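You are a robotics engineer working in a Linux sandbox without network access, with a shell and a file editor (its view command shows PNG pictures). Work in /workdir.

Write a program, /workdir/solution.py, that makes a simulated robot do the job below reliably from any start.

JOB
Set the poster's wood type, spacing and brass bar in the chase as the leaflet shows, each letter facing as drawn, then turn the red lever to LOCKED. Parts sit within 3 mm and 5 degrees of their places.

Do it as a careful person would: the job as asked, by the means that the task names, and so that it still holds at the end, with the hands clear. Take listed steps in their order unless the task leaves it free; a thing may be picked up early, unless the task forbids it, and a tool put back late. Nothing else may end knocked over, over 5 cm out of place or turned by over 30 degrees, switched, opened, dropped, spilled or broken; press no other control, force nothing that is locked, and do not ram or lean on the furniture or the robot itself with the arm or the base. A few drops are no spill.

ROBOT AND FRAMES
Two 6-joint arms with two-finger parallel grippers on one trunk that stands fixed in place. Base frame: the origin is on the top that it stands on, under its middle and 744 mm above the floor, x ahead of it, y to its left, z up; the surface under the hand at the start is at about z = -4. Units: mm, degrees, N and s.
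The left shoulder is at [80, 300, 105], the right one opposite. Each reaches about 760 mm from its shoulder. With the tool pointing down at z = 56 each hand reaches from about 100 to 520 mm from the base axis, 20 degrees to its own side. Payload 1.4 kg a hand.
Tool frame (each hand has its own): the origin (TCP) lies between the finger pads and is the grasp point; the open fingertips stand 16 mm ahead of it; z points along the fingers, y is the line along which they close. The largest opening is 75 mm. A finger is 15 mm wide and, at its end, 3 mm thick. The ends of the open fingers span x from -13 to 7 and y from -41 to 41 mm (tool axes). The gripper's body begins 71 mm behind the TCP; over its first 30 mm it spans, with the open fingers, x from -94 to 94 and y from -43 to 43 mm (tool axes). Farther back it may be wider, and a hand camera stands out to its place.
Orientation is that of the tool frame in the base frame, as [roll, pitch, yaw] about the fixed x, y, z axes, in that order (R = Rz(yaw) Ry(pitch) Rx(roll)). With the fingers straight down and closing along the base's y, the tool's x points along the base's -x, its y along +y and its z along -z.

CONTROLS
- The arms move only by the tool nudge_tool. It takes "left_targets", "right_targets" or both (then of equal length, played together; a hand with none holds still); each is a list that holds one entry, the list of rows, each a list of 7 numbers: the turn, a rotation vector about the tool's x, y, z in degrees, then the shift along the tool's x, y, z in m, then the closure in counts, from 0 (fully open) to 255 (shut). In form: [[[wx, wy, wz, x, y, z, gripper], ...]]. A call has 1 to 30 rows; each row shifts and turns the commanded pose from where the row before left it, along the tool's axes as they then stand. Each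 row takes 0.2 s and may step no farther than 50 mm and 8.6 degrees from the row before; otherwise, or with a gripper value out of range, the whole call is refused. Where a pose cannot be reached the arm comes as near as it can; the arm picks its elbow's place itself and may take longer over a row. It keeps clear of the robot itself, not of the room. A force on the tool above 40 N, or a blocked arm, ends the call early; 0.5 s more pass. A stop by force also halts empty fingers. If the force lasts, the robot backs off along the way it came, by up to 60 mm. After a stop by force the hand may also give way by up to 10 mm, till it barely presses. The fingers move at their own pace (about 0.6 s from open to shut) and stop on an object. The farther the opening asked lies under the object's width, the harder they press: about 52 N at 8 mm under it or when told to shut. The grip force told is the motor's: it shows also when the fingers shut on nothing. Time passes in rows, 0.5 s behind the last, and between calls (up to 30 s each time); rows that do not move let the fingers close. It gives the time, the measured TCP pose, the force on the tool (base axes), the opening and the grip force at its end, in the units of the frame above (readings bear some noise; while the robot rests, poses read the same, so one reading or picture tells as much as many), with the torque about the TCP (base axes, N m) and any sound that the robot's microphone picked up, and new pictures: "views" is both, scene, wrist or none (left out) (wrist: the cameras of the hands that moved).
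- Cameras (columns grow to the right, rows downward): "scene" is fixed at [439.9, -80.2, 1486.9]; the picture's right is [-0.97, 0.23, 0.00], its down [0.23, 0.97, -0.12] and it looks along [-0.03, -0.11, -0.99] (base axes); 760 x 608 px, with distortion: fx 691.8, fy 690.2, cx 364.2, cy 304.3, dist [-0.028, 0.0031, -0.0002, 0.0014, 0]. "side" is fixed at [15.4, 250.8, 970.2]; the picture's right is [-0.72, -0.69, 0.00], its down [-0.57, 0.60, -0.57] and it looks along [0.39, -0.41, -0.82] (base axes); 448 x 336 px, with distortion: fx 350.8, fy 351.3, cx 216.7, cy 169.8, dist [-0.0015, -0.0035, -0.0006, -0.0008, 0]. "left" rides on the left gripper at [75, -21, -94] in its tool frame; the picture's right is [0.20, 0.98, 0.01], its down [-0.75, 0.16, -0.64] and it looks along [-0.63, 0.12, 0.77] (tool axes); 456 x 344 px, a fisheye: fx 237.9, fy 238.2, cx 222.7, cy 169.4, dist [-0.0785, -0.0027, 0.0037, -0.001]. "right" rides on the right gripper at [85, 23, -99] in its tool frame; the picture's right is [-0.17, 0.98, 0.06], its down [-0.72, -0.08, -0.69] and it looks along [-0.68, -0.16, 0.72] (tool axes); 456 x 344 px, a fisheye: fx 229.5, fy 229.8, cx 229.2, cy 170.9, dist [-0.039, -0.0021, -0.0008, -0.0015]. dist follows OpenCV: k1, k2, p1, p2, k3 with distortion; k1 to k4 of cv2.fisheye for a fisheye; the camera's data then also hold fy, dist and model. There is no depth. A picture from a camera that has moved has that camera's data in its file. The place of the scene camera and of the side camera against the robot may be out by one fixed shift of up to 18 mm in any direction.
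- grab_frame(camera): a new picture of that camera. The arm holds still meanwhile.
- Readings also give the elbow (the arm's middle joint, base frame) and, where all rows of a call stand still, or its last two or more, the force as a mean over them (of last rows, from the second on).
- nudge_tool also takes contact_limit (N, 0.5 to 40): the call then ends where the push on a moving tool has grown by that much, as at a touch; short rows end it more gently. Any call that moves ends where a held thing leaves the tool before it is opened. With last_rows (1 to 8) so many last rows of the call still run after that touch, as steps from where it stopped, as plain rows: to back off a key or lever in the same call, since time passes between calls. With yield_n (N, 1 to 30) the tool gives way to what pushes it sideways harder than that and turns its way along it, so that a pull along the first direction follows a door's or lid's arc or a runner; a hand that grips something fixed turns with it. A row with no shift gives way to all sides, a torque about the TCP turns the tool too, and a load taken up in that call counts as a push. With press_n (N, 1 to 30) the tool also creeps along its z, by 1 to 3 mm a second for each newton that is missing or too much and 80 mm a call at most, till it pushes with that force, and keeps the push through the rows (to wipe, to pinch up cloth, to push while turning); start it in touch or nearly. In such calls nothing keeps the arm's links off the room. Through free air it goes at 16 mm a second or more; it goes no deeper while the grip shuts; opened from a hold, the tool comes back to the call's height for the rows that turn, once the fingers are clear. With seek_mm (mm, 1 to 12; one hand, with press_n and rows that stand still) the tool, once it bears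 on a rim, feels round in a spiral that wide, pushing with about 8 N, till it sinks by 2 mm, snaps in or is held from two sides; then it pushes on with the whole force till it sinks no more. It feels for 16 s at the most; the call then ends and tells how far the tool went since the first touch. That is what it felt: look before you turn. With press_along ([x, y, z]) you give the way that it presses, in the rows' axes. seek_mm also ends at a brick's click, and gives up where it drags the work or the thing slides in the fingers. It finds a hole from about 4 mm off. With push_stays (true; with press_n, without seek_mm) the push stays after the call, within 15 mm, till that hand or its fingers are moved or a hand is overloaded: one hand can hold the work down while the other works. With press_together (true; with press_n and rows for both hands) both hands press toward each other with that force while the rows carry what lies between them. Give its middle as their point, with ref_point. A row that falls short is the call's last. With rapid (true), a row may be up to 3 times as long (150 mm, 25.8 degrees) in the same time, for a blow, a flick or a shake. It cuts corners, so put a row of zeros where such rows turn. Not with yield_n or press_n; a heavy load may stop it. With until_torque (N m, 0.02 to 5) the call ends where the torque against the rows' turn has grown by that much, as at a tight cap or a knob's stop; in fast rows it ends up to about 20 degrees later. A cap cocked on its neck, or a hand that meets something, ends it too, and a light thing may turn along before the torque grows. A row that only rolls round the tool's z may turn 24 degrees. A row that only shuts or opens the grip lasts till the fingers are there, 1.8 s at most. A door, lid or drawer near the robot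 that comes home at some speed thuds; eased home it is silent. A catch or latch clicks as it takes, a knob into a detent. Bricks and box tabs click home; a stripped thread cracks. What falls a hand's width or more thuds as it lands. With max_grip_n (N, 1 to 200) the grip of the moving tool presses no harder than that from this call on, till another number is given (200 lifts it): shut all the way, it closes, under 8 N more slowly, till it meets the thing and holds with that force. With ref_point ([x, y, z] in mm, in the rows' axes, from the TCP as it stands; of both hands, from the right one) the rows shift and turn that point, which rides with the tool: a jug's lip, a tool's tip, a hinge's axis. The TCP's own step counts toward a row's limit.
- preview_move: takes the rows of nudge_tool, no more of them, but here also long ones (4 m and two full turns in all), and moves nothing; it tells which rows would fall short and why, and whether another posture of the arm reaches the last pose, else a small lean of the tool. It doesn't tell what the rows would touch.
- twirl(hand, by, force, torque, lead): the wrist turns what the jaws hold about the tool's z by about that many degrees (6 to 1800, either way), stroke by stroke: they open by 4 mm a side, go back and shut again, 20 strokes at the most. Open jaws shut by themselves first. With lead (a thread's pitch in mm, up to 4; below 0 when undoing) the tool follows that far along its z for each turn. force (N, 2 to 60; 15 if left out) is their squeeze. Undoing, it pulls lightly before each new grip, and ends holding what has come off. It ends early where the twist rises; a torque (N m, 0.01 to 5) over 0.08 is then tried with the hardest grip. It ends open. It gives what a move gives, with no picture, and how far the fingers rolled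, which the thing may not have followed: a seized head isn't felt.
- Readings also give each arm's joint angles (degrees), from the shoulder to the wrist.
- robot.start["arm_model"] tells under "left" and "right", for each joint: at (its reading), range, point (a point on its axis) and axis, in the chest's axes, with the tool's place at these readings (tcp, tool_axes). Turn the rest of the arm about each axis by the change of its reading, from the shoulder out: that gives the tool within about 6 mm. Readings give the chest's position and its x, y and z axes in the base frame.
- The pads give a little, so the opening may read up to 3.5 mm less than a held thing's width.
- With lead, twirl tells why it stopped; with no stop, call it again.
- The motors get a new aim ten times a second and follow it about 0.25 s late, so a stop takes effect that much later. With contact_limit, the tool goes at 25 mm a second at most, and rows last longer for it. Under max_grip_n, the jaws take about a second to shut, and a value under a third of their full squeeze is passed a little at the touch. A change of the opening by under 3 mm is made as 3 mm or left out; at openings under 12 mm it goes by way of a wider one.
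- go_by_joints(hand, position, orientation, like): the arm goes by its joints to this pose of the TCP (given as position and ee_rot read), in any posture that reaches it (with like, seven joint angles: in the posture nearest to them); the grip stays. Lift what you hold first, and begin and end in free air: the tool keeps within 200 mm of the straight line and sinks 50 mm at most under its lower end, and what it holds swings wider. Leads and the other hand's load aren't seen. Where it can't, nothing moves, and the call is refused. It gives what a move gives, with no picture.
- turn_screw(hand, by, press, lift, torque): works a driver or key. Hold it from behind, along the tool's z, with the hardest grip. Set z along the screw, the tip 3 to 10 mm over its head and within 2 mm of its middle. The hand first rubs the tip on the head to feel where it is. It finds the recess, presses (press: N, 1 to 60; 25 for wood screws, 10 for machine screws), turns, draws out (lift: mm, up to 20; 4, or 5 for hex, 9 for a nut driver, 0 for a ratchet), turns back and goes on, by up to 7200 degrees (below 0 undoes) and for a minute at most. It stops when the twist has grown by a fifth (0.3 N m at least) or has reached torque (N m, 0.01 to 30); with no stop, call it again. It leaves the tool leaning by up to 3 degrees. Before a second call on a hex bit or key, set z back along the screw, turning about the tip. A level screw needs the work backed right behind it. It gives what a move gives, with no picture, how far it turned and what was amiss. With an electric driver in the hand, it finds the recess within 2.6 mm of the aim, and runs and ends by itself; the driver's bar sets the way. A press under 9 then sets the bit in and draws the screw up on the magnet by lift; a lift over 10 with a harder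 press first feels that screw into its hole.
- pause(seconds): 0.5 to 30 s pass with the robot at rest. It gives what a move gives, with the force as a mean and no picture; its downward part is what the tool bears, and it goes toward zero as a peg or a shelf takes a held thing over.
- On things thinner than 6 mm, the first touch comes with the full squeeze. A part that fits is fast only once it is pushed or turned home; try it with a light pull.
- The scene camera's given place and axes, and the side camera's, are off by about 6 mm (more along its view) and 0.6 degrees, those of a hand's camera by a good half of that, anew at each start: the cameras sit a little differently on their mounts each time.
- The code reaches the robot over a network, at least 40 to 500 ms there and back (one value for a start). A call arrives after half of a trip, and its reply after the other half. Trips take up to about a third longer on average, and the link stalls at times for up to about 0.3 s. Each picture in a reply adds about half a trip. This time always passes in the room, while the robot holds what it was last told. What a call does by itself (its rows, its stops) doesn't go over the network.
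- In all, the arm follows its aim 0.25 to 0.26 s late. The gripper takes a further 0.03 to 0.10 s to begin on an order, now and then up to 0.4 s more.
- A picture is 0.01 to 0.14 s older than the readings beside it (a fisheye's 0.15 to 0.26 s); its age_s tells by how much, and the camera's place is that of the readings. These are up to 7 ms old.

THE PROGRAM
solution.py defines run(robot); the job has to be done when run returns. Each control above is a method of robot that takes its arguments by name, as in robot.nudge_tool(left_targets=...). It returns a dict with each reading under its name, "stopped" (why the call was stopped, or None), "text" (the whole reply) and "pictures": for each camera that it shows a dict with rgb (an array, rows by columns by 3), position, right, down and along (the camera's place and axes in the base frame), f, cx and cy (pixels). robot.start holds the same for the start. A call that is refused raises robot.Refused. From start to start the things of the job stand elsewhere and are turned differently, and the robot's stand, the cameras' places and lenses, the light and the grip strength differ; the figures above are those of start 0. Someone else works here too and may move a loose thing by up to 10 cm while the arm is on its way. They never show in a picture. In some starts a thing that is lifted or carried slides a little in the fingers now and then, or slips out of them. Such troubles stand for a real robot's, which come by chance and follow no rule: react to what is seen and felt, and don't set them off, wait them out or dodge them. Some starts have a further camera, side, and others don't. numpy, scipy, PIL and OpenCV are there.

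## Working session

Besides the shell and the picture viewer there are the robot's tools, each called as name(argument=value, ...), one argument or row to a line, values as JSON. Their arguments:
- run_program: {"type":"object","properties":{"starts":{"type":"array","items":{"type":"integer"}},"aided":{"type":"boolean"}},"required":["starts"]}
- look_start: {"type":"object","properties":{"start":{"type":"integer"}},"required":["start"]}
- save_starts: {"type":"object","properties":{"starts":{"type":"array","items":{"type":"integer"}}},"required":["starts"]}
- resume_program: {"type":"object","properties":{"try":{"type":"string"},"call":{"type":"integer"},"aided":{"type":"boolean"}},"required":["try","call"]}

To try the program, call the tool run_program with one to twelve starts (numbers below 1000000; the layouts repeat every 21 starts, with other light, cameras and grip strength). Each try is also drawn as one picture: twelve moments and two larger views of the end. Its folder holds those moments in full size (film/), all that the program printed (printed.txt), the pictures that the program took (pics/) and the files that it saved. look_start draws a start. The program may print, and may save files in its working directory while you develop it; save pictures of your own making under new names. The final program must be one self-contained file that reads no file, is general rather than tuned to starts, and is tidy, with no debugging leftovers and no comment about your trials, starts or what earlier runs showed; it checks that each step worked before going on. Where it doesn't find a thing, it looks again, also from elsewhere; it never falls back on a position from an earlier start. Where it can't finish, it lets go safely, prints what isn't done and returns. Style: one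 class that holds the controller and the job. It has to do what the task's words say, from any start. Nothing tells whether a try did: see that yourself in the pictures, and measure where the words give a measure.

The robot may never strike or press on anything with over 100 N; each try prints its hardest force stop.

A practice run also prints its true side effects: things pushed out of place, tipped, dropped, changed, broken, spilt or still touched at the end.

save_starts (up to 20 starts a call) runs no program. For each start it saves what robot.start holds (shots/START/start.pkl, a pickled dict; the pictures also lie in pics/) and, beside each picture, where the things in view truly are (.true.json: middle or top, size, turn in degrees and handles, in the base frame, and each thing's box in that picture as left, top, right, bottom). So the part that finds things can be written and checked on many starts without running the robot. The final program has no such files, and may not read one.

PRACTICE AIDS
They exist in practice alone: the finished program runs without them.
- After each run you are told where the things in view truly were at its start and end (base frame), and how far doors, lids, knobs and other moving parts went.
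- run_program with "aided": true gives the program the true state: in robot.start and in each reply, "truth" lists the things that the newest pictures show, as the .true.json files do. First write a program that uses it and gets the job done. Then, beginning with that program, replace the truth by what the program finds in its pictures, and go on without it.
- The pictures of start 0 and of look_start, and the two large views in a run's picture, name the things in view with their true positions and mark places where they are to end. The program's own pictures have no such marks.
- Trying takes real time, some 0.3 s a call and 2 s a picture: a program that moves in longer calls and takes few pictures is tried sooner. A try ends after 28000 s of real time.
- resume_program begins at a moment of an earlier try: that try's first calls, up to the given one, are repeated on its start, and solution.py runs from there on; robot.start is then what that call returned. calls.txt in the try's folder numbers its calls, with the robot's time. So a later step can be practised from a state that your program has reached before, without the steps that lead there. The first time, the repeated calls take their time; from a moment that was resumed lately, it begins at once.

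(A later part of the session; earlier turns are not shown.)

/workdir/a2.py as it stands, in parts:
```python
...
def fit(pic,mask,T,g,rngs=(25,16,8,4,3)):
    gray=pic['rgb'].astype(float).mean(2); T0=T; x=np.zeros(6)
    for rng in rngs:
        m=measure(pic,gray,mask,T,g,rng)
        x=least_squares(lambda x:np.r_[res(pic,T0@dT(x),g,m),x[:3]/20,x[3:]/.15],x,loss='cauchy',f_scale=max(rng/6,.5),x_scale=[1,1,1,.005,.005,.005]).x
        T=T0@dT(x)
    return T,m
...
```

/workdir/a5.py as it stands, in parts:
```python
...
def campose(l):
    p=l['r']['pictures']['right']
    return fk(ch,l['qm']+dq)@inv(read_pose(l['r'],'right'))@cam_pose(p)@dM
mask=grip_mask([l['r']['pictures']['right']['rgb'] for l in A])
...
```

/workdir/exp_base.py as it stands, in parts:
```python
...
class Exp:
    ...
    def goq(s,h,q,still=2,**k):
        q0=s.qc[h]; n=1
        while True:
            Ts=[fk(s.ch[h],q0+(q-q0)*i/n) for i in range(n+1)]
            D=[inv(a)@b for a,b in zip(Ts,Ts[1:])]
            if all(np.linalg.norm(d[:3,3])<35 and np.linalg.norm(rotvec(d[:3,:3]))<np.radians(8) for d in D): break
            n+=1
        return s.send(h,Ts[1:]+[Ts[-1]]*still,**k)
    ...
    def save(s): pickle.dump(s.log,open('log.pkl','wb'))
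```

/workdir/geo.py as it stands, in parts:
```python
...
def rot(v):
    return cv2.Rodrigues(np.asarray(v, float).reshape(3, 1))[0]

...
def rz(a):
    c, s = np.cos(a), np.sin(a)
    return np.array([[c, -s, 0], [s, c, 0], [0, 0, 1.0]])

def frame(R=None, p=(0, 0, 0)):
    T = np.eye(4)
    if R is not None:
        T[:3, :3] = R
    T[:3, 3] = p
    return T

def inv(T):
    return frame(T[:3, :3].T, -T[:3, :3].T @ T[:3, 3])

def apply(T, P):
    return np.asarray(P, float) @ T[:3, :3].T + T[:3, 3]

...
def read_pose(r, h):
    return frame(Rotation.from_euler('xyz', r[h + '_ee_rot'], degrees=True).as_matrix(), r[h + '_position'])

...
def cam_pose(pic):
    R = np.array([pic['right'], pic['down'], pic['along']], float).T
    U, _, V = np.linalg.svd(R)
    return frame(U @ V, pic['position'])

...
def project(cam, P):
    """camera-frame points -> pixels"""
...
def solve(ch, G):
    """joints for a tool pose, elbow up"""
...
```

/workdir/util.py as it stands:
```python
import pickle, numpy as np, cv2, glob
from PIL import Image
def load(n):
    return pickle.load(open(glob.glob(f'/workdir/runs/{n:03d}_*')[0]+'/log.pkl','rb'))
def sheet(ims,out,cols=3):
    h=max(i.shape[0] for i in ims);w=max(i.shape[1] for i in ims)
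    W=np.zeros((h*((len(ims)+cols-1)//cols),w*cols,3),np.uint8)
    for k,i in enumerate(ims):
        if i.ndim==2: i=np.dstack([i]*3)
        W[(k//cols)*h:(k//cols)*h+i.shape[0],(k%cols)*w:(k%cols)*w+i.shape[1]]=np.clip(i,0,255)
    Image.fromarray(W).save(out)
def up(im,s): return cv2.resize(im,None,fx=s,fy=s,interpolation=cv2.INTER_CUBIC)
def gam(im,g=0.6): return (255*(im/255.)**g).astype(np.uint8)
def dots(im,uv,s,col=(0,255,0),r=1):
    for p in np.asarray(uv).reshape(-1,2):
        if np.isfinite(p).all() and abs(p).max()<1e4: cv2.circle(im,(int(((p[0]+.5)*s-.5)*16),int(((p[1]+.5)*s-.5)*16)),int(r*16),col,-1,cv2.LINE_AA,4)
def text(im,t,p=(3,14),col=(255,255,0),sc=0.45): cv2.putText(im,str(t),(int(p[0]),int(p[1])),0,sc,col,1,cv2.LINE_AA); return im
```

```bash
cd /workdir; f=$(ls -d runs/*|tail -1); grep -vE "^(x|no ik|\.\.)" $f/printed.txt | sed -e 's/ right//; s/None \[\]//; s/  */ /g' | cut -c1-400
```

```text
PROBE 0 [ 350. -220. 90.] [-3.6 -2.2 1. ] [-0.44 -0.75 0.78 0.15 -0.32 0.16] [-1.6, -0.4, -0.6] 74.9 
PROBE 0 [ 350. -220. 90.] [-1.9 -1.2 0.2] [-0.28 -0.4 0.49 0. -0.11 0.62] [-2.7, -1.3, -1.3] 74.9 
PROBE zeros [ 350. -220. 90.] [-2.8 -1. 1. ] [-0.19 -0.41 0.36 0.34 -0.13 0.51] [-2.5, -1.7, -2.0] 74.9 
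u [ 350. -220. 91.] [-0.8 -1.1 0.5] [-0.28 -0.07 0.01 0.25 -0.12 0.32] [-1.6, -1.2, -0.6] 74.9 
u [ 350. -220. 92.] [ 0.4 -0.6 0.5] [-0.29 0.02 -0.13 0.1 -0.2 0.31] [-2.8, -0.8, -1.4] 74.9 
u [ 350. -220. 93.] [-0.6 -0.8 -0.3] [-0.28 -0.1 0.21 -0.03 -0.21 0.32] [-2.1, -1.1, -1.0] 74.9 
u [ 350. -220. 94.] [-0.1 -1. 0.1] [-0.33 -0.01 0.01 0.08 -0.21 0.27] [-2.1, -0.7, -0.7] 74.9 
u [ 350. -220. 95.] [ 0. -0.8 -0.1] [-0.3 -0.07 0.11 -0.06 -0.2 0.3 ] [-2.0, -0.6, -1.2] 74.9 
u [ 350. -220. 96.] [ 0.8 -0.6 -0.5] [-0.3 0.03 0.06 -0.21 -0.19 0.3 ] [-2.1, -1.5, -0.6] 74.9 
u [ 350. -220. 97.] [ 0.1 -1. -0.7] [-0.34 0.05 0.12 -0.08 -0.21 0.26] [-1.6, -1.4, -1.4] 74.9 
u [ 350. -220. 98.] [ 0.3 -0.5 -0.1] [-0.27 0.01 0.01 -0.04 -0.2 0.33] [-0.5, -0.2, -0.1] 74.9 
PROBE up [ 350. -220. 90.] [ 0.3 -1.3 0.5] [-0.35 -0.04 -0.07 0.09 -0.1 0.25] [-2.1, -1.3, -1.0] 74.9 
PROBE down [ 350. -220. 90.] [-2.7 0.5 2.1] [ 0.05 -0.52 0.21 0.4 -0.11 0.75] [-1.8, -0.5, -0.1] 74.9 
PROBE back [ 350. -220. 90.] [-2.5 -1.3 -0.8] [-0.26 -0.32 0.65 -0.04 -0.13 0.44] [-2.5, -0.7, -1.3] 74.9 
PROBE side [ 350. -220. 90.] [-1.8 -0.6 1.8] [-0.18 -0.2 -0.1 0.59 -0.13 0.62] [-2.5, -0.9, -0.7] 74.9 
above [ 372.5 -234.4 36.1] [ 0.3 0.4 -2.1] [-0.04 0.76 -0.47 0.21 -0.13 0.64] [1.4, 0.7, 0.9] 0.0 
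d [ 372.5 -234.4 34.1] [ 0.5 0.5 -1.5] [-0.06 0.55 -0.37 0.09 -0.18 0.53] [1.4, 1.5, 1.2] 0.0 
d [ 372.5 -234.4 32.1] [ 0.6 0.6 -1. ] [-0.03 0.44 -0.35 0.09 -0.15 0.45] [2.0, 0.7, 0.5] 0.0 
d [ 372.5 -234.4 30.1] [1.5 0.9 0.3] [-0.04 0.26 -0.44 0.04 -0.16 0.45] [-0.3, -0.2, 0.4] 0.0 
d [ 372.5 -234.4 28.1] [1.5 1.2 1.2] [ 0.02 0.13 -0.49 0.13 -0.13 0.51] [1.9, 0.2, 0.1] 0.0 
d [ 372.5 -234.4 26.1] [0.8 0.5 1.4] [-0.07 0.01 -0.39 0.25 -0.16 0.42] [0.6, -0.1, 0.3] 0.0 
d [ 372.5 -234.4 24.1] [1.3 0.9 3. ] [-0.05 -0.19 -0.53 0.37 -0.2 0.44] [1.7, 0.6, 0.8] 0.0 
d [ 372.5 -234.4 22.1] [2.3 1. 3.7] [-0.05 -0.29 -0.56 0.21 -0.12 0.44] [-0.9, -0.8, 1.6] 0.0 
d [ 372.5 -234.4 20.1] [2.6 1. 4.5] [-0.07 -0.34 -0.7 0.4 -0.13 0.22] [0.1, -0.2, 0.4] 0.0 
d [ 372.5 -234.4 18.1] [2.5 0.7 4.4] [-0.11 -0.36 -0.64 0.37 -0.13 0.28] [0.1, -0.3, 1.1] 0.0 
d [ 372.5 -234.4 16.1] [2.4 0.5 3.5] [-0.15 -0.26 -0.56 0.28 -0.16 0.14] [0.1, -0.4, 0.9] 0.0 
d [ 372.5 -234.4 14.1] [2.5 1.4 4.6] [ 0.01 -0.38 -0.68 0.42 -0.13 0.2 ] [1.0, 1.1, 1.6] 0.0 
d [ 372.5 -234.4 12.1] [2.6 1.3 6.4] [-0.02 -0.52 -0.95 0.83 -0.13 0.28] [0.2, 0.0, 3.4] 0.0 
d [ 372.5 -234.4 10.1] [2.7 1.1 8.2] [-0.05 -0.69 -1.18 1.23 -0.13 0.24] [-1.2, 0.4, 5.9] 0.0 
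d [ 372.5 -234.4 8.1] [ 2.6 1.2 10.2] [-0.03 -0.89 -1.42 1.67 -0.13 0.26] [-0.7, 1.3, 5.2] 0.0 
touch [ 372.5 -234.4 8.1] [ 2.6 1.2 10.2] [-0.03 -0.91 -1.4 1.66 -0.14 0.16] [-0.4, 1.5, 6.2] 0.0 
lift [ 372.5 -234.4 48.1] [-1.7 -0.7 -6.8] [-0.06 0.91 0.5 -0.47 -0.07 0.12] [-0.2, -0.9, -1.6] 0.0 
PROBE touch [ 350. -220. 90.] [-2. -2.5 0.1] [-0.37 -0.38 0.5 0.09 0.08 0.33] [-2.2, -1.0, -0.7] 0.0 
above [ 372.5 -234.4 36.1] [ 0.3 0.8 -3.1] [-0.03 0.82 -0.32 -0.02 -0.23 0.56] [1.6, -0.1, -0.3] 0.0 
cl [ 372.5 -234.4 6.1] [ 3. 1.1 12.9] [-0.12 -1.08 -1.87 2.28 -0.22 0.37] [0.5, -0.1, 1.5] 0.0 stopped in row 13 (right hand): the force on the tool changed by as much as was asked; the commanded pose now lies on the row's line, as far along as the tool got ["stopped in row 13 (right hand): the force on the tool changed by as much as was asked; the commanded pose now lies on the row's line, as far
lift [ 372.5 -234.4 46.1] [0.5 0.4 6.6] [-0.12 -0.02 -1.59 1.86 -0.28 0.37] [0.3, -0.7, -2.1] 0.0 
PROBE contact [ 350. -220. 90.] [-1.1 -1.9 13. ] [-0.52 -1. -1.74 2.32 -0.26 0.48] [-3.0, -0.1, -0.5] 0.0 
PROBE reset [ 350. -220. 90.] [-0.2 0.5 0. ] [-0.05 0.06 -0.06 0.08 -0.21 0.25] [-3.7, -1.5, -0.8] 0.0 
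above [ 381.7 -300.8 42.2] [6.7 4.7 6.4] [ 0.66 0.12 -1.81 0.67 -0.23 0.25] [0.9, 0.7, 1.5] 0.0 
above [ 381.6 -300.8 24.2] [6.8 4.6 5. ] [ 0.67 0.4 -1.86 0.75 -0.23 0.06] [-0.2, -0.4, 1.1] 0.0 
w [ 381.6 -305.8 24.2] [6.8 5.2 4.4] [ 0.83 0.42 -1.75 0.61 -0.13 0.21] [-1.3, 0.5, 0.6] 0.0 
w [ 381.6 -310.8 24.2] [7. 5.3 3.9] [ 0.86 0.58 -1.84 0.64 -0.13 0.24] [-1.6, 0.7, 0.2] 0.0 
w [ 381.6 -315.8 24.2] [7.7 4.6 3.4] [ 0.78 0.56 -1.71 0.33 -0.06 0.27] [0.1, 0.8, 0.5] 0.0 
w [ 381.6 -320.8 24.2] [7.3 5.1 3.4] [ 0.89 0.54 -1.68 0.41 -0.06 0.28] [-0.4, 0.1, 0.4] 0.0 
w [ 381.6 -325.8 24.2] [7.4 8.7 3.2] [ 1.28 0.57 -1.68 0.43 -0.44 0.67] [0.0, 0.8, 0.7] 0.0 
w [ 381.6 -330.8 24.2] [ 7.1 12.8 3.2] [ 1.51 0.46 -1.53 0.41 -1.34 1. ] [-0.4, 1.9, 1.8] 0.0 
w [ 381.6 -335.8 24.2] [ 7.2 17.4 3.1] [ 1.78 0.35 -1.36 0.3 -2.35 1.27] [-1.2, 3.5, 3.3] 0.0 
w [ 381.6 -340.8 24.2] [ 7. 21.5 3.2] [ 2.02 0.24 -1.23 0.33 -3.25 1.5 ] [-1.6, 5.2, 1.2] 0.0 
wall [ 381.6 -340.8 24.2] [ 7. 21.5 3.2] [ 1.97 0.26 -1.25 0.35 -3.35 1.45] [-0.5, 4.8, 1.4] 0.0 
back [ 381.6 -300.8 24.2] [6.3 2.9 2.8] [ 0.33 0.54 -1.52 0.38 -0.45 -0.38] [0.2, -0.4, 1.4] 0.0 
lift [ 381.6 -300.8 84.2] [ 2.9 3.5 -7.2] [ 0.43 1.69 -0.51 -0.28 -0.45 -0.29] [0.9, -0.1, -1.5] 0.0 
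PROBE wall [ 350. -220. 90.] [0.4 1.3 0.2] [ 0.07 -0.06 -0.01 -0.16 -0.28 -0.03] [-2.6, -1.7, -0.1] 0.0 
lever [ 305. -241.5 52.5] [ 5.4 5.3 -2.2] [ 0.75 1.88 -1.52 0.03 -0.33 -0.38] [2.3, -0.1, 0.0] 74.6 
lever [ 282.9 -243.2 49.3] [ 4.4 1.5 -1.8] [-0.23 1.35 -0.79 -0.32 -0.2 -0.54] [1.1, 0.3, 1.4] 74.6 
lever [ 285. -226.4 49.6] [ 5.8 3.4 -0.4] [ 0.57 1.38 -1.04 -0.61 -0.07 -0.46] [1.8, 0.9, 1.0] 74.6 
lever [ 279.3 -311.6 48. ] [ 2.9 2.5 -2.6] [ 1.15 0.53 0.03 -1.07 0.34 0.97] [-0.5, 0.2, -0.1] 74.6 
lever [ 273.2 -180.4 61.2] [ 2.7 0. -0.4] [-0.56 -0.37 0.17 -0.7 -0.33 -1.04] [-1.3, -2.4, -0.7] 74.6 
fing left [300. -10. 75.] [ 2.1 1.2 -2.4] [-0.23 0.51 -0.23 0.07 0.43 0.8 ] [2.7, -1.9, 0.0] 74.9 
fing left [300. -10. 75.] [ 1.4 1.9 -2.8] [-0.23 0.5 -0.24 0.36 0.44 0.74] [1.3, -1.1, 0.8] 74.9 
fing left [300. -10. 75.] [ 1.4 1.9 -2.8] [-0.23 0.5 -0.24 0.36 0.44 0.74] [2.1, -1.1, 0.5] 74.9 
fing left [300. -10. 75.] [ 1.4 1.9 -2.8] [-0.23 0.5 -0.24 0.36 0.44 0.74] [1.8, -2.1, -0.1] 74.9 
```

```bash
cd /workdir; cat > a7.py <<'EOF'
from a5 import *
np.set_printoptions(suppress=True,linewidth=200,precision=2)
L=load(5)
F=[l for l in L if l['tag']=='fing']; V=[l for l in L if l['tag']=='lever']
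ims=[up(gam(l['r']['pictures']['left']['rgb'][::-1,::-1]),1.5) for l in F[:3]]+[up(gam(l['r']['pictures']['right']['rgb'][::-1,::-1]),1.5) for l in V[2:5]]
sheet(ims,'v/a.png',3)
Ts,g,bias,ms=pickle.load(open('cal4.pkl','rb'))
W=frame(rz(.11),[343.2,-239.05,5.8])
for l in L:
    if l['tag'] in('above','touch','cl','wall','lift') and 'right' in l['r']['pictures']:
        p=l['r']['pictures']['right']; T0=inv(W)@campose(l)
        m2=mask.copy(); m2[:]=False; m2[100:,170:290]=True; m2[200:,130:330]=True; m2|=p['rgb'].max(2)<8
        T,m=fit(p,m2,T0,g,(10,6,4,3))
        M=inv(read_pose(l['r'],'right'))@cam_pose(p)@dM
        print(l['tag'],(T0@inv(M))[:3,3],(T@inv(M))[:3,3],len(m[0]))
EOF
python3 a7.py
```

```text
above [20.29  0.34 30.01] [19.92 -0.38 28.94] 150
touch [22.76  0.92 14.09] [22.37 -0.04 14.04] 142
cl [23.14  0.78 14.79] [22.7   0.21 14.11] 150
above [ 27.08 -61.15  46.24] [ 27.07 -60.06  46.63] 97
wall [ 25.12 -83.23  25.03] [ 25.35 -80.22  25.82] 91
lift [ 22.98 -61.86  75.02] [ 23.67 -62.85  69.56] 122
```

View /workdir/v/a.png

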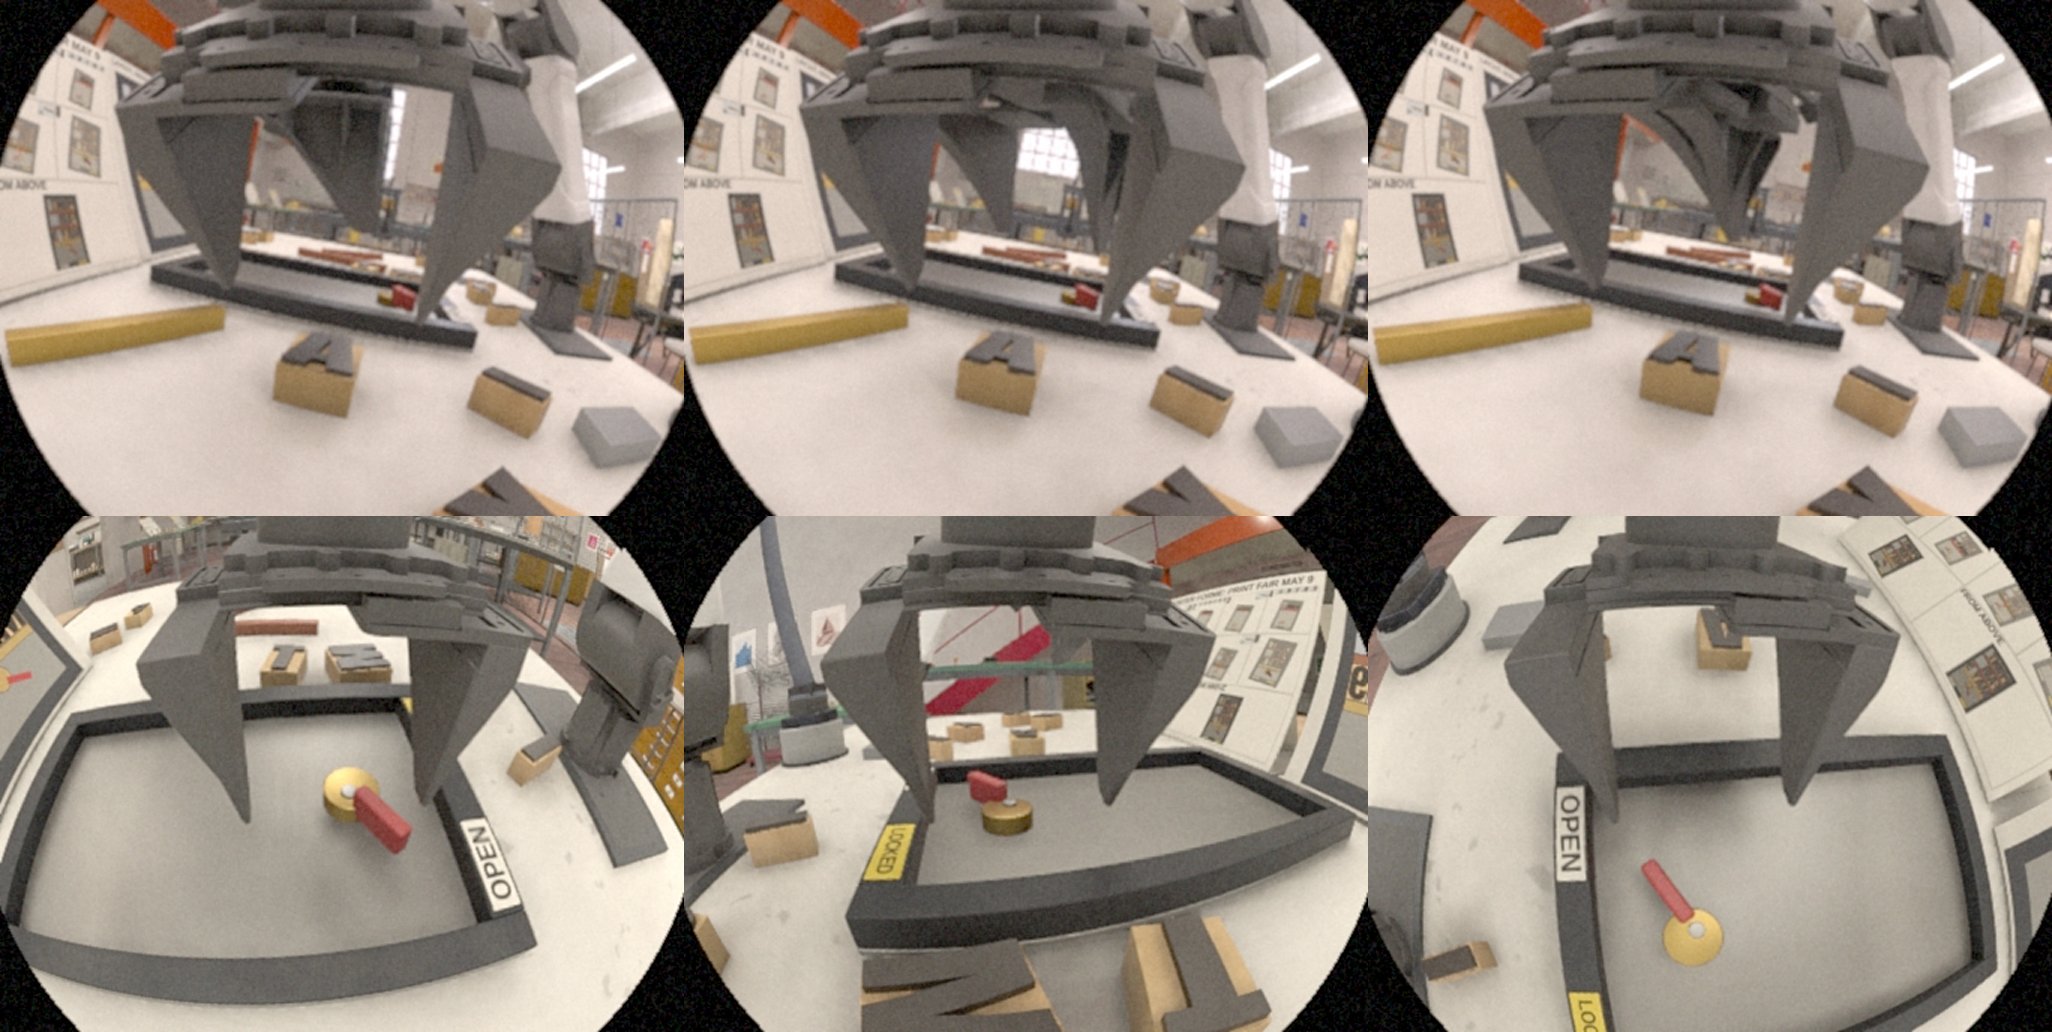

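```bash
cd /workdir; cat > a8.py <<'EOF'
from a2 import *
import os
np.set_printoptions(suppress=True,linewidth=200,precision=2)
L=load(4); A=[l['r']['pictures']['right']['rgb'] for l in L[1:] if 'right' in l['r']['pictures']]
m=np.percentile(np.array(A),70,axis=0).astype(np.uint8)
im=up(gam(m[115:300,85:375]),5)
for x in range(100,375,20): text(im,x,((x-85)*5,12),(0,0,255))
for y in range(120,300,20): text(im,y,(0,(y-115)*5+5),(0,0,255))
sheet([im],'v/a.png',1)
for h in('left','right'):
    X=[]
    for s in os.listdir('shots'):
        d=pickle.load(open(f'shots/{s}/start.pkl','rb')); M=inv(read_pose(d,h))@cam_pose(d['pictures'][h]); X.append(np.r_[M[:3,3],M[:3,2],d[h+'_gripper_width']])
    print(h,np.min(X,0),np.max(X,0))
EOF
python3 a8.py
```

```text
left [ 74.67 -21.47 -99.7   -0.71   0.07   0.69  74.9 ] [ 88.53  -9.73 -93.96  -0.57   0.21   0.81  75.1 ]
right [ 75.3   10.74 -98.24  -0.71  -0.2    0.69  74.9 ] [ 90.    23.69 -91.66  -0.58  -0.07   0.81  75.1 ]
```

View /workdir/v/a.png

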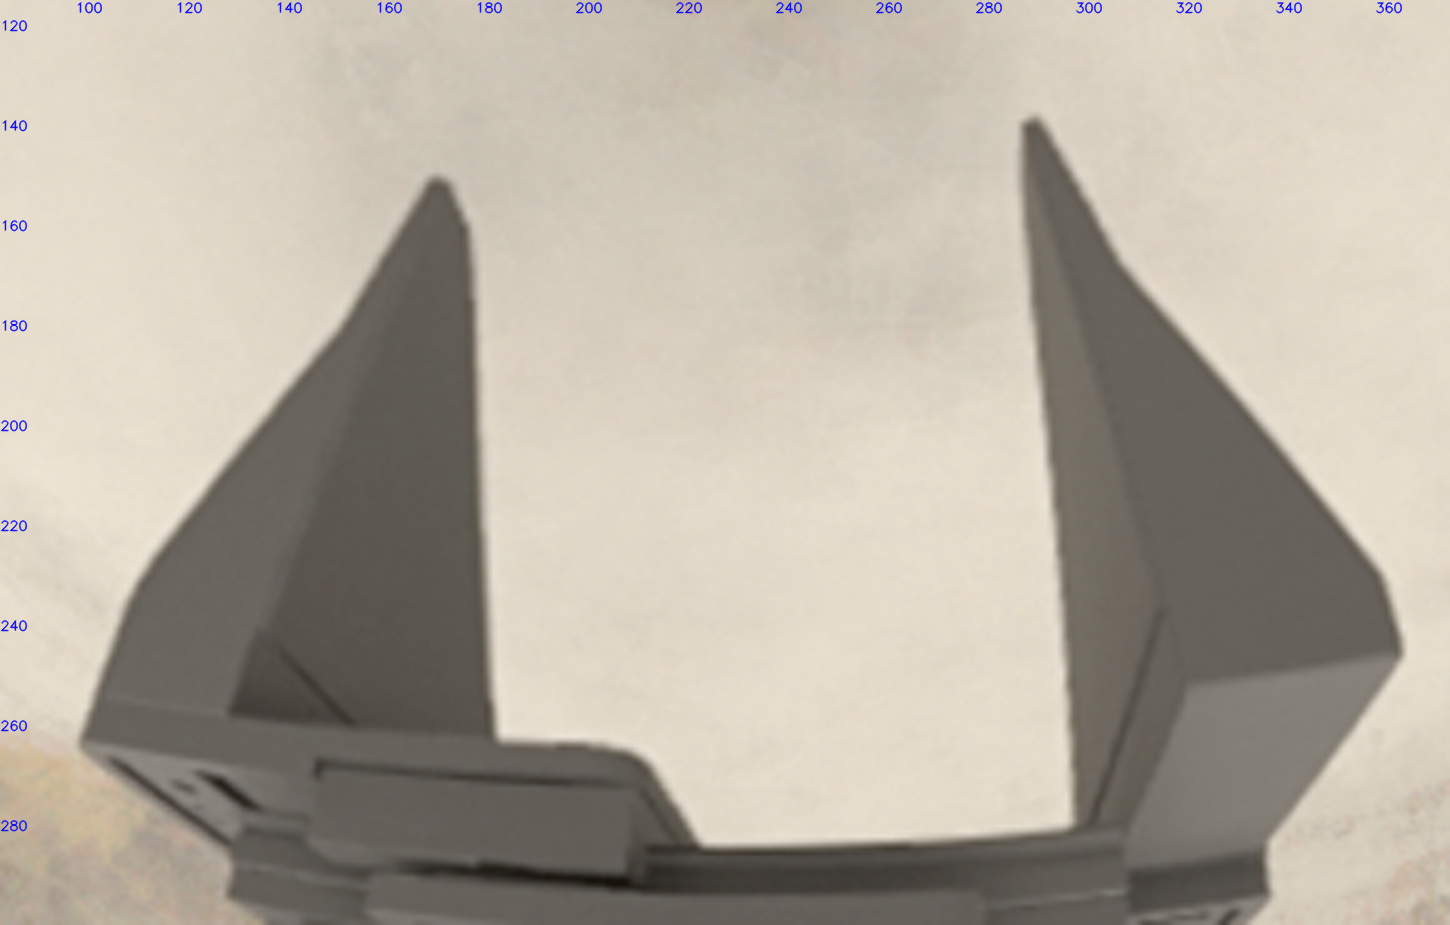

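```bash
cd /workdir; cat > edge.py <<'EOF'
from geo import *
from scipy.ndimage import gaussian_filter1d, maximum_filter1d

def twist(x):
    return frame(rot(x[3:6]), x[:3])

def sample(image, uv, border=0):
    uv = np.asarray(uv, np.float32)
    return cv2.remap(image, uv[..., 0], uv[..., 1], cv2.INTER_LINEAR, borderValue=border)

def find_edges(cam, gray, hidden, T, P, along, out, reach, dark):
    """Where the dark-to-light edges lie near the projected points P."""
    u = project(cam, apply(T, P))
    t = project(cam, apply(T, P + 0.1 * along)) - u
    t /= np.linalg.norm(t, axis=1)[:, None] + 1e-12
    n = np.c_[-t[:, 1], t[:, 0]]
    n *= np.sign((n * (project(cam, apply(T, P + 0.1 * out)) - u)).sum(1))[:, None]
    s = np.arange(-reach - 4, reach + 4.01, 0.5)
    line = u[:, None] + n[:, None] * s[None, :, None]
    profile = sum(sample(gray, line + k * t[:, None]) for k in (-1, 0, 1)) / 3
    bad = maximum_filter1d(sample(hidden, line, 1) > 0, 11, axis=1)
    slope = 2 * gaussian_filter1d(profile, 1.6, axis=1, order=1)
    score = np.where(bad | (np.roll(profile, 6, axis=1) > dark), 0, slope)
    score[:, :7] = score[:, -7:] = 0
    i, r = np.clip(score.argmax(1), 1, len(s) - 2), np.arange(len(u))
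    a, b, c = slope[r, i - 1], slope[r, i], slope[r, i + 1]
    ok = (score[r, i] > 0.07 * dark) & (b >= a) & (b >= c)
    shift = s[i] + 0.25 * (a - c) / np.minimum(a - 2 * b + c, -1e-9)
    free = ~bad[:, len(s) // 2]
    return u + n * shift[:, None], n, ok & free, free

def pose_jacobian(cam, T, P):
    """pixels per shift and turn of the object, in its own frame: (n, 2, 6)"""
    Q = apply(T, P)
    u = project(cam, Q)
    A = np.stack([(project(cam, Q + 0.01 * T[:3, k]) - u) / 0.01 for k in range(3)], -1)
    return u, np.concatenate([A, np.cross(P[:, None], A)], -1)
EOF
cat > a9.py <<'EOF'
from util import *; from edge import *
import os
np.set_printoptions(suppress=True,linewidth=200,precision=2)
D=[]
for s in sorted(map(int,os.listdir('shots'))):
    d=pickle.load(open(f'shots/{s}/start.pkl','rb'))
    for h in('left','right'):
        p=d['pictures'][h]; gray=p['rgb'].astype(np.float32).mean(2)
        D.append(dict(s=s,h=h,p=p,gray=gray,white=np.percentile(gray[20:200,100:350],75),T=inv(cam_pose(p))@read_pose(d,h),x=np.zeros(6)))
# outer polyline (x,t,z) x3 ; inner polyline (x,z) x3 ; y0
g0=np.array([3,2,16, 10,7,-10, 18,19,-42,  -3,16, -7.5,8, -20,-45, 37.5]); sg=np.array([2,1,2,3,3,3,3,3,.01, 2,2,3,3,5,.01,.01])
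def model(g):
    O=g[:9].reshape(3,3); I=np.c_[g[9:15:2],np.zeros(3),g[10:15:2]]; P=[];A=[];N=[]
    for sgn in(1,-1):
        for a,b,n,o,lo,hi in((O[0],O[1],10,(0,1,0),.08,.92),(O[1],O[2],12,(0,1,0),.08,.85),(I[0],I[1],4,(0,-1,0),.25,.8),(I[1],I[2],16,(0,-1,0),.05,.9),(O[0]*[1,0,1],O[0],2,(0,0,1),.3,.5)):
            t=np.linspace(lo,hi,n)[:,None]; m=np.array([1,sgn,1])
            P.append((a+(b-a)*t+[0,g[15],0])*m); A.append(np.tile((b-a)/np.linalg.norm(b-a)*m,(n,1))); N.append(np.tile(np.array(o)*m,(n,1)))
    return np.vstack(P),np.vstack(A),np.vstack(N)
g=g0.copy(); pr=np.diag(1/np.array([3,3,3,.006,.006,.006])**2)
for it,reach in enumerate((14,10,7,5,4,3,3,2,2,2)):
    P,A,N=model(g); n=len(g); H=np.zeros((n+6*len(D),)*2); b=np.zeros(len(H)); H[:n,:n]=np.diag(1/sg**2); b[:n]=(g-g0)/sg**2; R=[]
    dP=np.stack([(model(g+1e-3*np.eye(n)[k])[0]-P)/1e-3 for k in range(n)],-1)
    for i,d in enumerate(D):
        c=frame(None,inv(d['T'])[:3,3]); T=d['T']@c@twist(d['x'])@inv(c); d['Tf']=T
        m,nn,ok,_=find_edges(d['p'],d['gray'],np.zeros_like(d['gray']),T,P,A,N,reach,.5*d['white'])
        ok&=sample(d['gray'],(m+4*nn)[None])[0]>.6*d['white']
        u,J=pose_jacobian(d['p'],T@c,P-c[:3,3]); J=np.einsum('ni,nij->nj',nn,J); r=((u-m)*nn).sum(1)-.17
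        Jg=np.einsum('ni,nik->nk',J[:,:3],dP); s=max(reach/8,.3); w=ok/(1+(r/s)**2)/s**2
        idx=np.r_[:n,n+6*i:n+6*i+6]; JJ=np.c_[Jg,J]; H[np.ix_(idx,idx)]+=JJ.T@(JJ*w[:,None]); b[idx]+=JJ.T@(w*r)
        k=idx[n:]; H[np.ix_(k,k)]+=pr; b[k]+=pr@d['x']; R.append(np.where(ok,r,np.nan))
    dx=-np.linalg.solve(H,b); g+=dx[:n]
    for i,d in enumerate(D): d['x']+=dx[n+6*i:n+6*i+6]
print(g,np.nanmedian(np.abs(R))); print(np.sqrt(np.diag(np.linalg.inv(H)))[:n]); print(np.nanmedian(R,0))
X=np.array([d['x'] for d in D]); print(X.mean(0),X.std(0)*[1,1,1,57,57,57],np.abs(X).max(0)); print([ (d['h'],inv(d['T'])[:3,3],inv(d['Tf'])[:3,3], (d['T']@inv(d['Tf']))[:3,3]) for d in D[:2]])
print(np.array([d['white'] for d in D]).round())
EOF
python3 a9.py
```

```text
[  6.81   2.5   15.43   8.86   6.17 -13.95  11.34  15.28 -42.    -4.17  17.07 -16.92   2.75 -48.06 -45.    37.5 ] 0.09934318244098289
[0.38 0.04 0.39 0.38 0.05 0.4  0.39 0.19 0.01 1.36 1.51 0.53 0.67 0.44 0.01 0.01]
[ 0.06 -0.02 -0.   -0.01 -0.03 -0.01 -0.04 -0.02 -0.03 -0.07  0.04  0.04  0.03 -0.02  0.03 -0.01 -0.   -0.01  0.   -0.   -0.   -0.04 -0.06 -0.02 -0.05 -0.09 -0.12 -0.17 -0.11 -0.11 -0.1  -0.07 -0.03
 -0.    0.01  0.07  0.11  0.17  0.26  0.31  0.3   0.43  0.   -0.13 -0.01 -0.01 -0.01 -0.01  0.01  0.01  0.02  0.05  0.08  0.05 -0.02 -0.05 -0.05 -0.03 -0.02 -0.01 -0.    0.   -0.03  0.01  0.02  0.06
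 -0.   -0.05 -0.02 -0.01 -0.06 -0.08 -0.06 -0.06 -0.04  0.    0.01  0.04  0.03  0.09  0.11  0.04  0.11  0.02 -0.02  0.39 -0.1  -0.18]
[-0.34  0.71 -0.06  0.   -0.    0.  ] [3.01 2.24 3.63 0.66 0.21 0.25] [7.31 5.67 7.46 0.02 0.01 0.01]
[('left', array([ 74.67, -20.94, -95.21]), array([ 75.27, -23.3 , -97.64]), array([-2.23,  0.72, -2.52])), ('right', array([ 85.66,  23.69, -97.98]), array([  90.76,   20.79, -100.  ]), array([-3.82, -2.03, -4.44]))]
[212. 189. 137. 141. 150. 160. 154. 179. 153. 144. 191. 218. 156. 136. 139. 151. 174. 186. 196. 195. 143. 169. 176. 160. 160. 160. 167. 160. 168. 153. 182. 162. 146. 184. 173. 189. 156. 156. 154.
 161. 175. 182. 149. 204. 160. 142. 168. 151. 201. 163. 150. 132. 174. 201. 184. 185. 185. 167. 207. 233. 188. 229.]
```

```bash
cd /workdir; python3 - <<'EOF'
s=open('a9.py').read()
s=s.replace("g0=np.array([3,2,16, 10,7,-10, 18,19,-42,  -3,16, -7.5,8, -20,-45, 37.5]); sg=np.array([2,1,2,3,3,3,3,3,.01, 2,2,3,3,5,.01,.01])",
"g0=np.array([6.8,2.5,15.5, 8.9,6.2,-14, 11.3,15.3,-42,  -5.5,15.6, -17,2.7, -48,-45, 37.5,0,0,0]); sg=np.array([2,1,2,3,3,3,3,3,.01, 2,.3,3,3,5,.01,.01,1,1,1])")
s=s.replace("np.zeros(3),g[10:15:2]","g[16:19],g[10:15:2]").replace("print(np.array([d['white'] for d in D]).round())","")
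open('a9.py','w').write(s)
EOF
python3 a9.py
```

```text
[  7.27   1.98  13.7    7.29   6.67 -12.77   7.36  18.79 -42.    -1.9   15.53 -15.61   0.39 -56.81 -45.    37.5   -0.78  -0.76   2.  ] 0.06589765101639225
[0.54 0.25 0.73 0.54 0.29 0.59 0.56 0.52 0.01 1.16 0.3  0.78 0.79 1.16 0.01 0.01 0.24 0.24 0.27]
[ 0.01 -0.01 -0.01 -0.03 -0.03 -0.03 -0.02 -0.01 -0.04 -0.05  0.02  0.03 -0.02 -0.01 -0.03 -0.02 -0.03 -0.01 -0.01 -0.01 -0.02 -0.02 -0.04  0.   -0.01 -0.04 -0.04 -0.03 -0.04 -0.03 -0.06 -0.05  0.01
 -0.02 -0.01 -0.02  0.01 -0.    0.   -0.01 -0.02 -0.06  0.04  0.02  0.02  0.01  0.01  0.   -0.   -0.01  0.02  0.02  0.04  0.03  0.01 -0.01  0.01 -0.01  0.02  0.01  0.04 -0.02  0.02  0.    0.02  0.04
 -0.    0.01  0.01 -0.01  0.03  0.    0.03  0.08  0.02  0.01 -0.03 -0.    0.03  0.07  0.01  0.01  0.02 -0.    0.    0.04 -0.02 -0.03]
[ 0.03  0.88 -0.11  0.    0.    0.  ] [3.14 2.03 3.58 0.16 0.19 0.19] [7.96 5.42 7.59 0.01 0.01 0.01]
[('left', array([ 74.67, -20.94, -95.21]), array([ 75.06, -24.38, -97.84]), array([-3.34,  0.83, -2.67])), ('right', array([ 85.66,  23.69, -97.98]), array([ 90.75,  21.08, -99.36]), array([-3.5 , -2.5 , -4.02]))]
```

```bash
cd /workdir
cat > e3.py <<'EOF'
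def run(robot):
    e=Exp(robot)
    for h,s in (('left',1),('right',-1)):
        q=e.qc[h].copy(); q[1:]=np.radians([-15,113,78,90,0]); e.goq(h,q,tag='fold')
        q[0]=np.radians(-115); e.goq(h,q,tag='park',views='both' if h=='right' else 'wrist')
    try: e.log.append(dict(tag='side',r=robot.grab_frame(camera='side')))
    except robot.Refused as x: print(x)
    e.save()
EOF
cat geo.py exp_base.py e3.py | sed 's/^        print(tag,h.*$//' > solution.py
```

```text
(no output)
```

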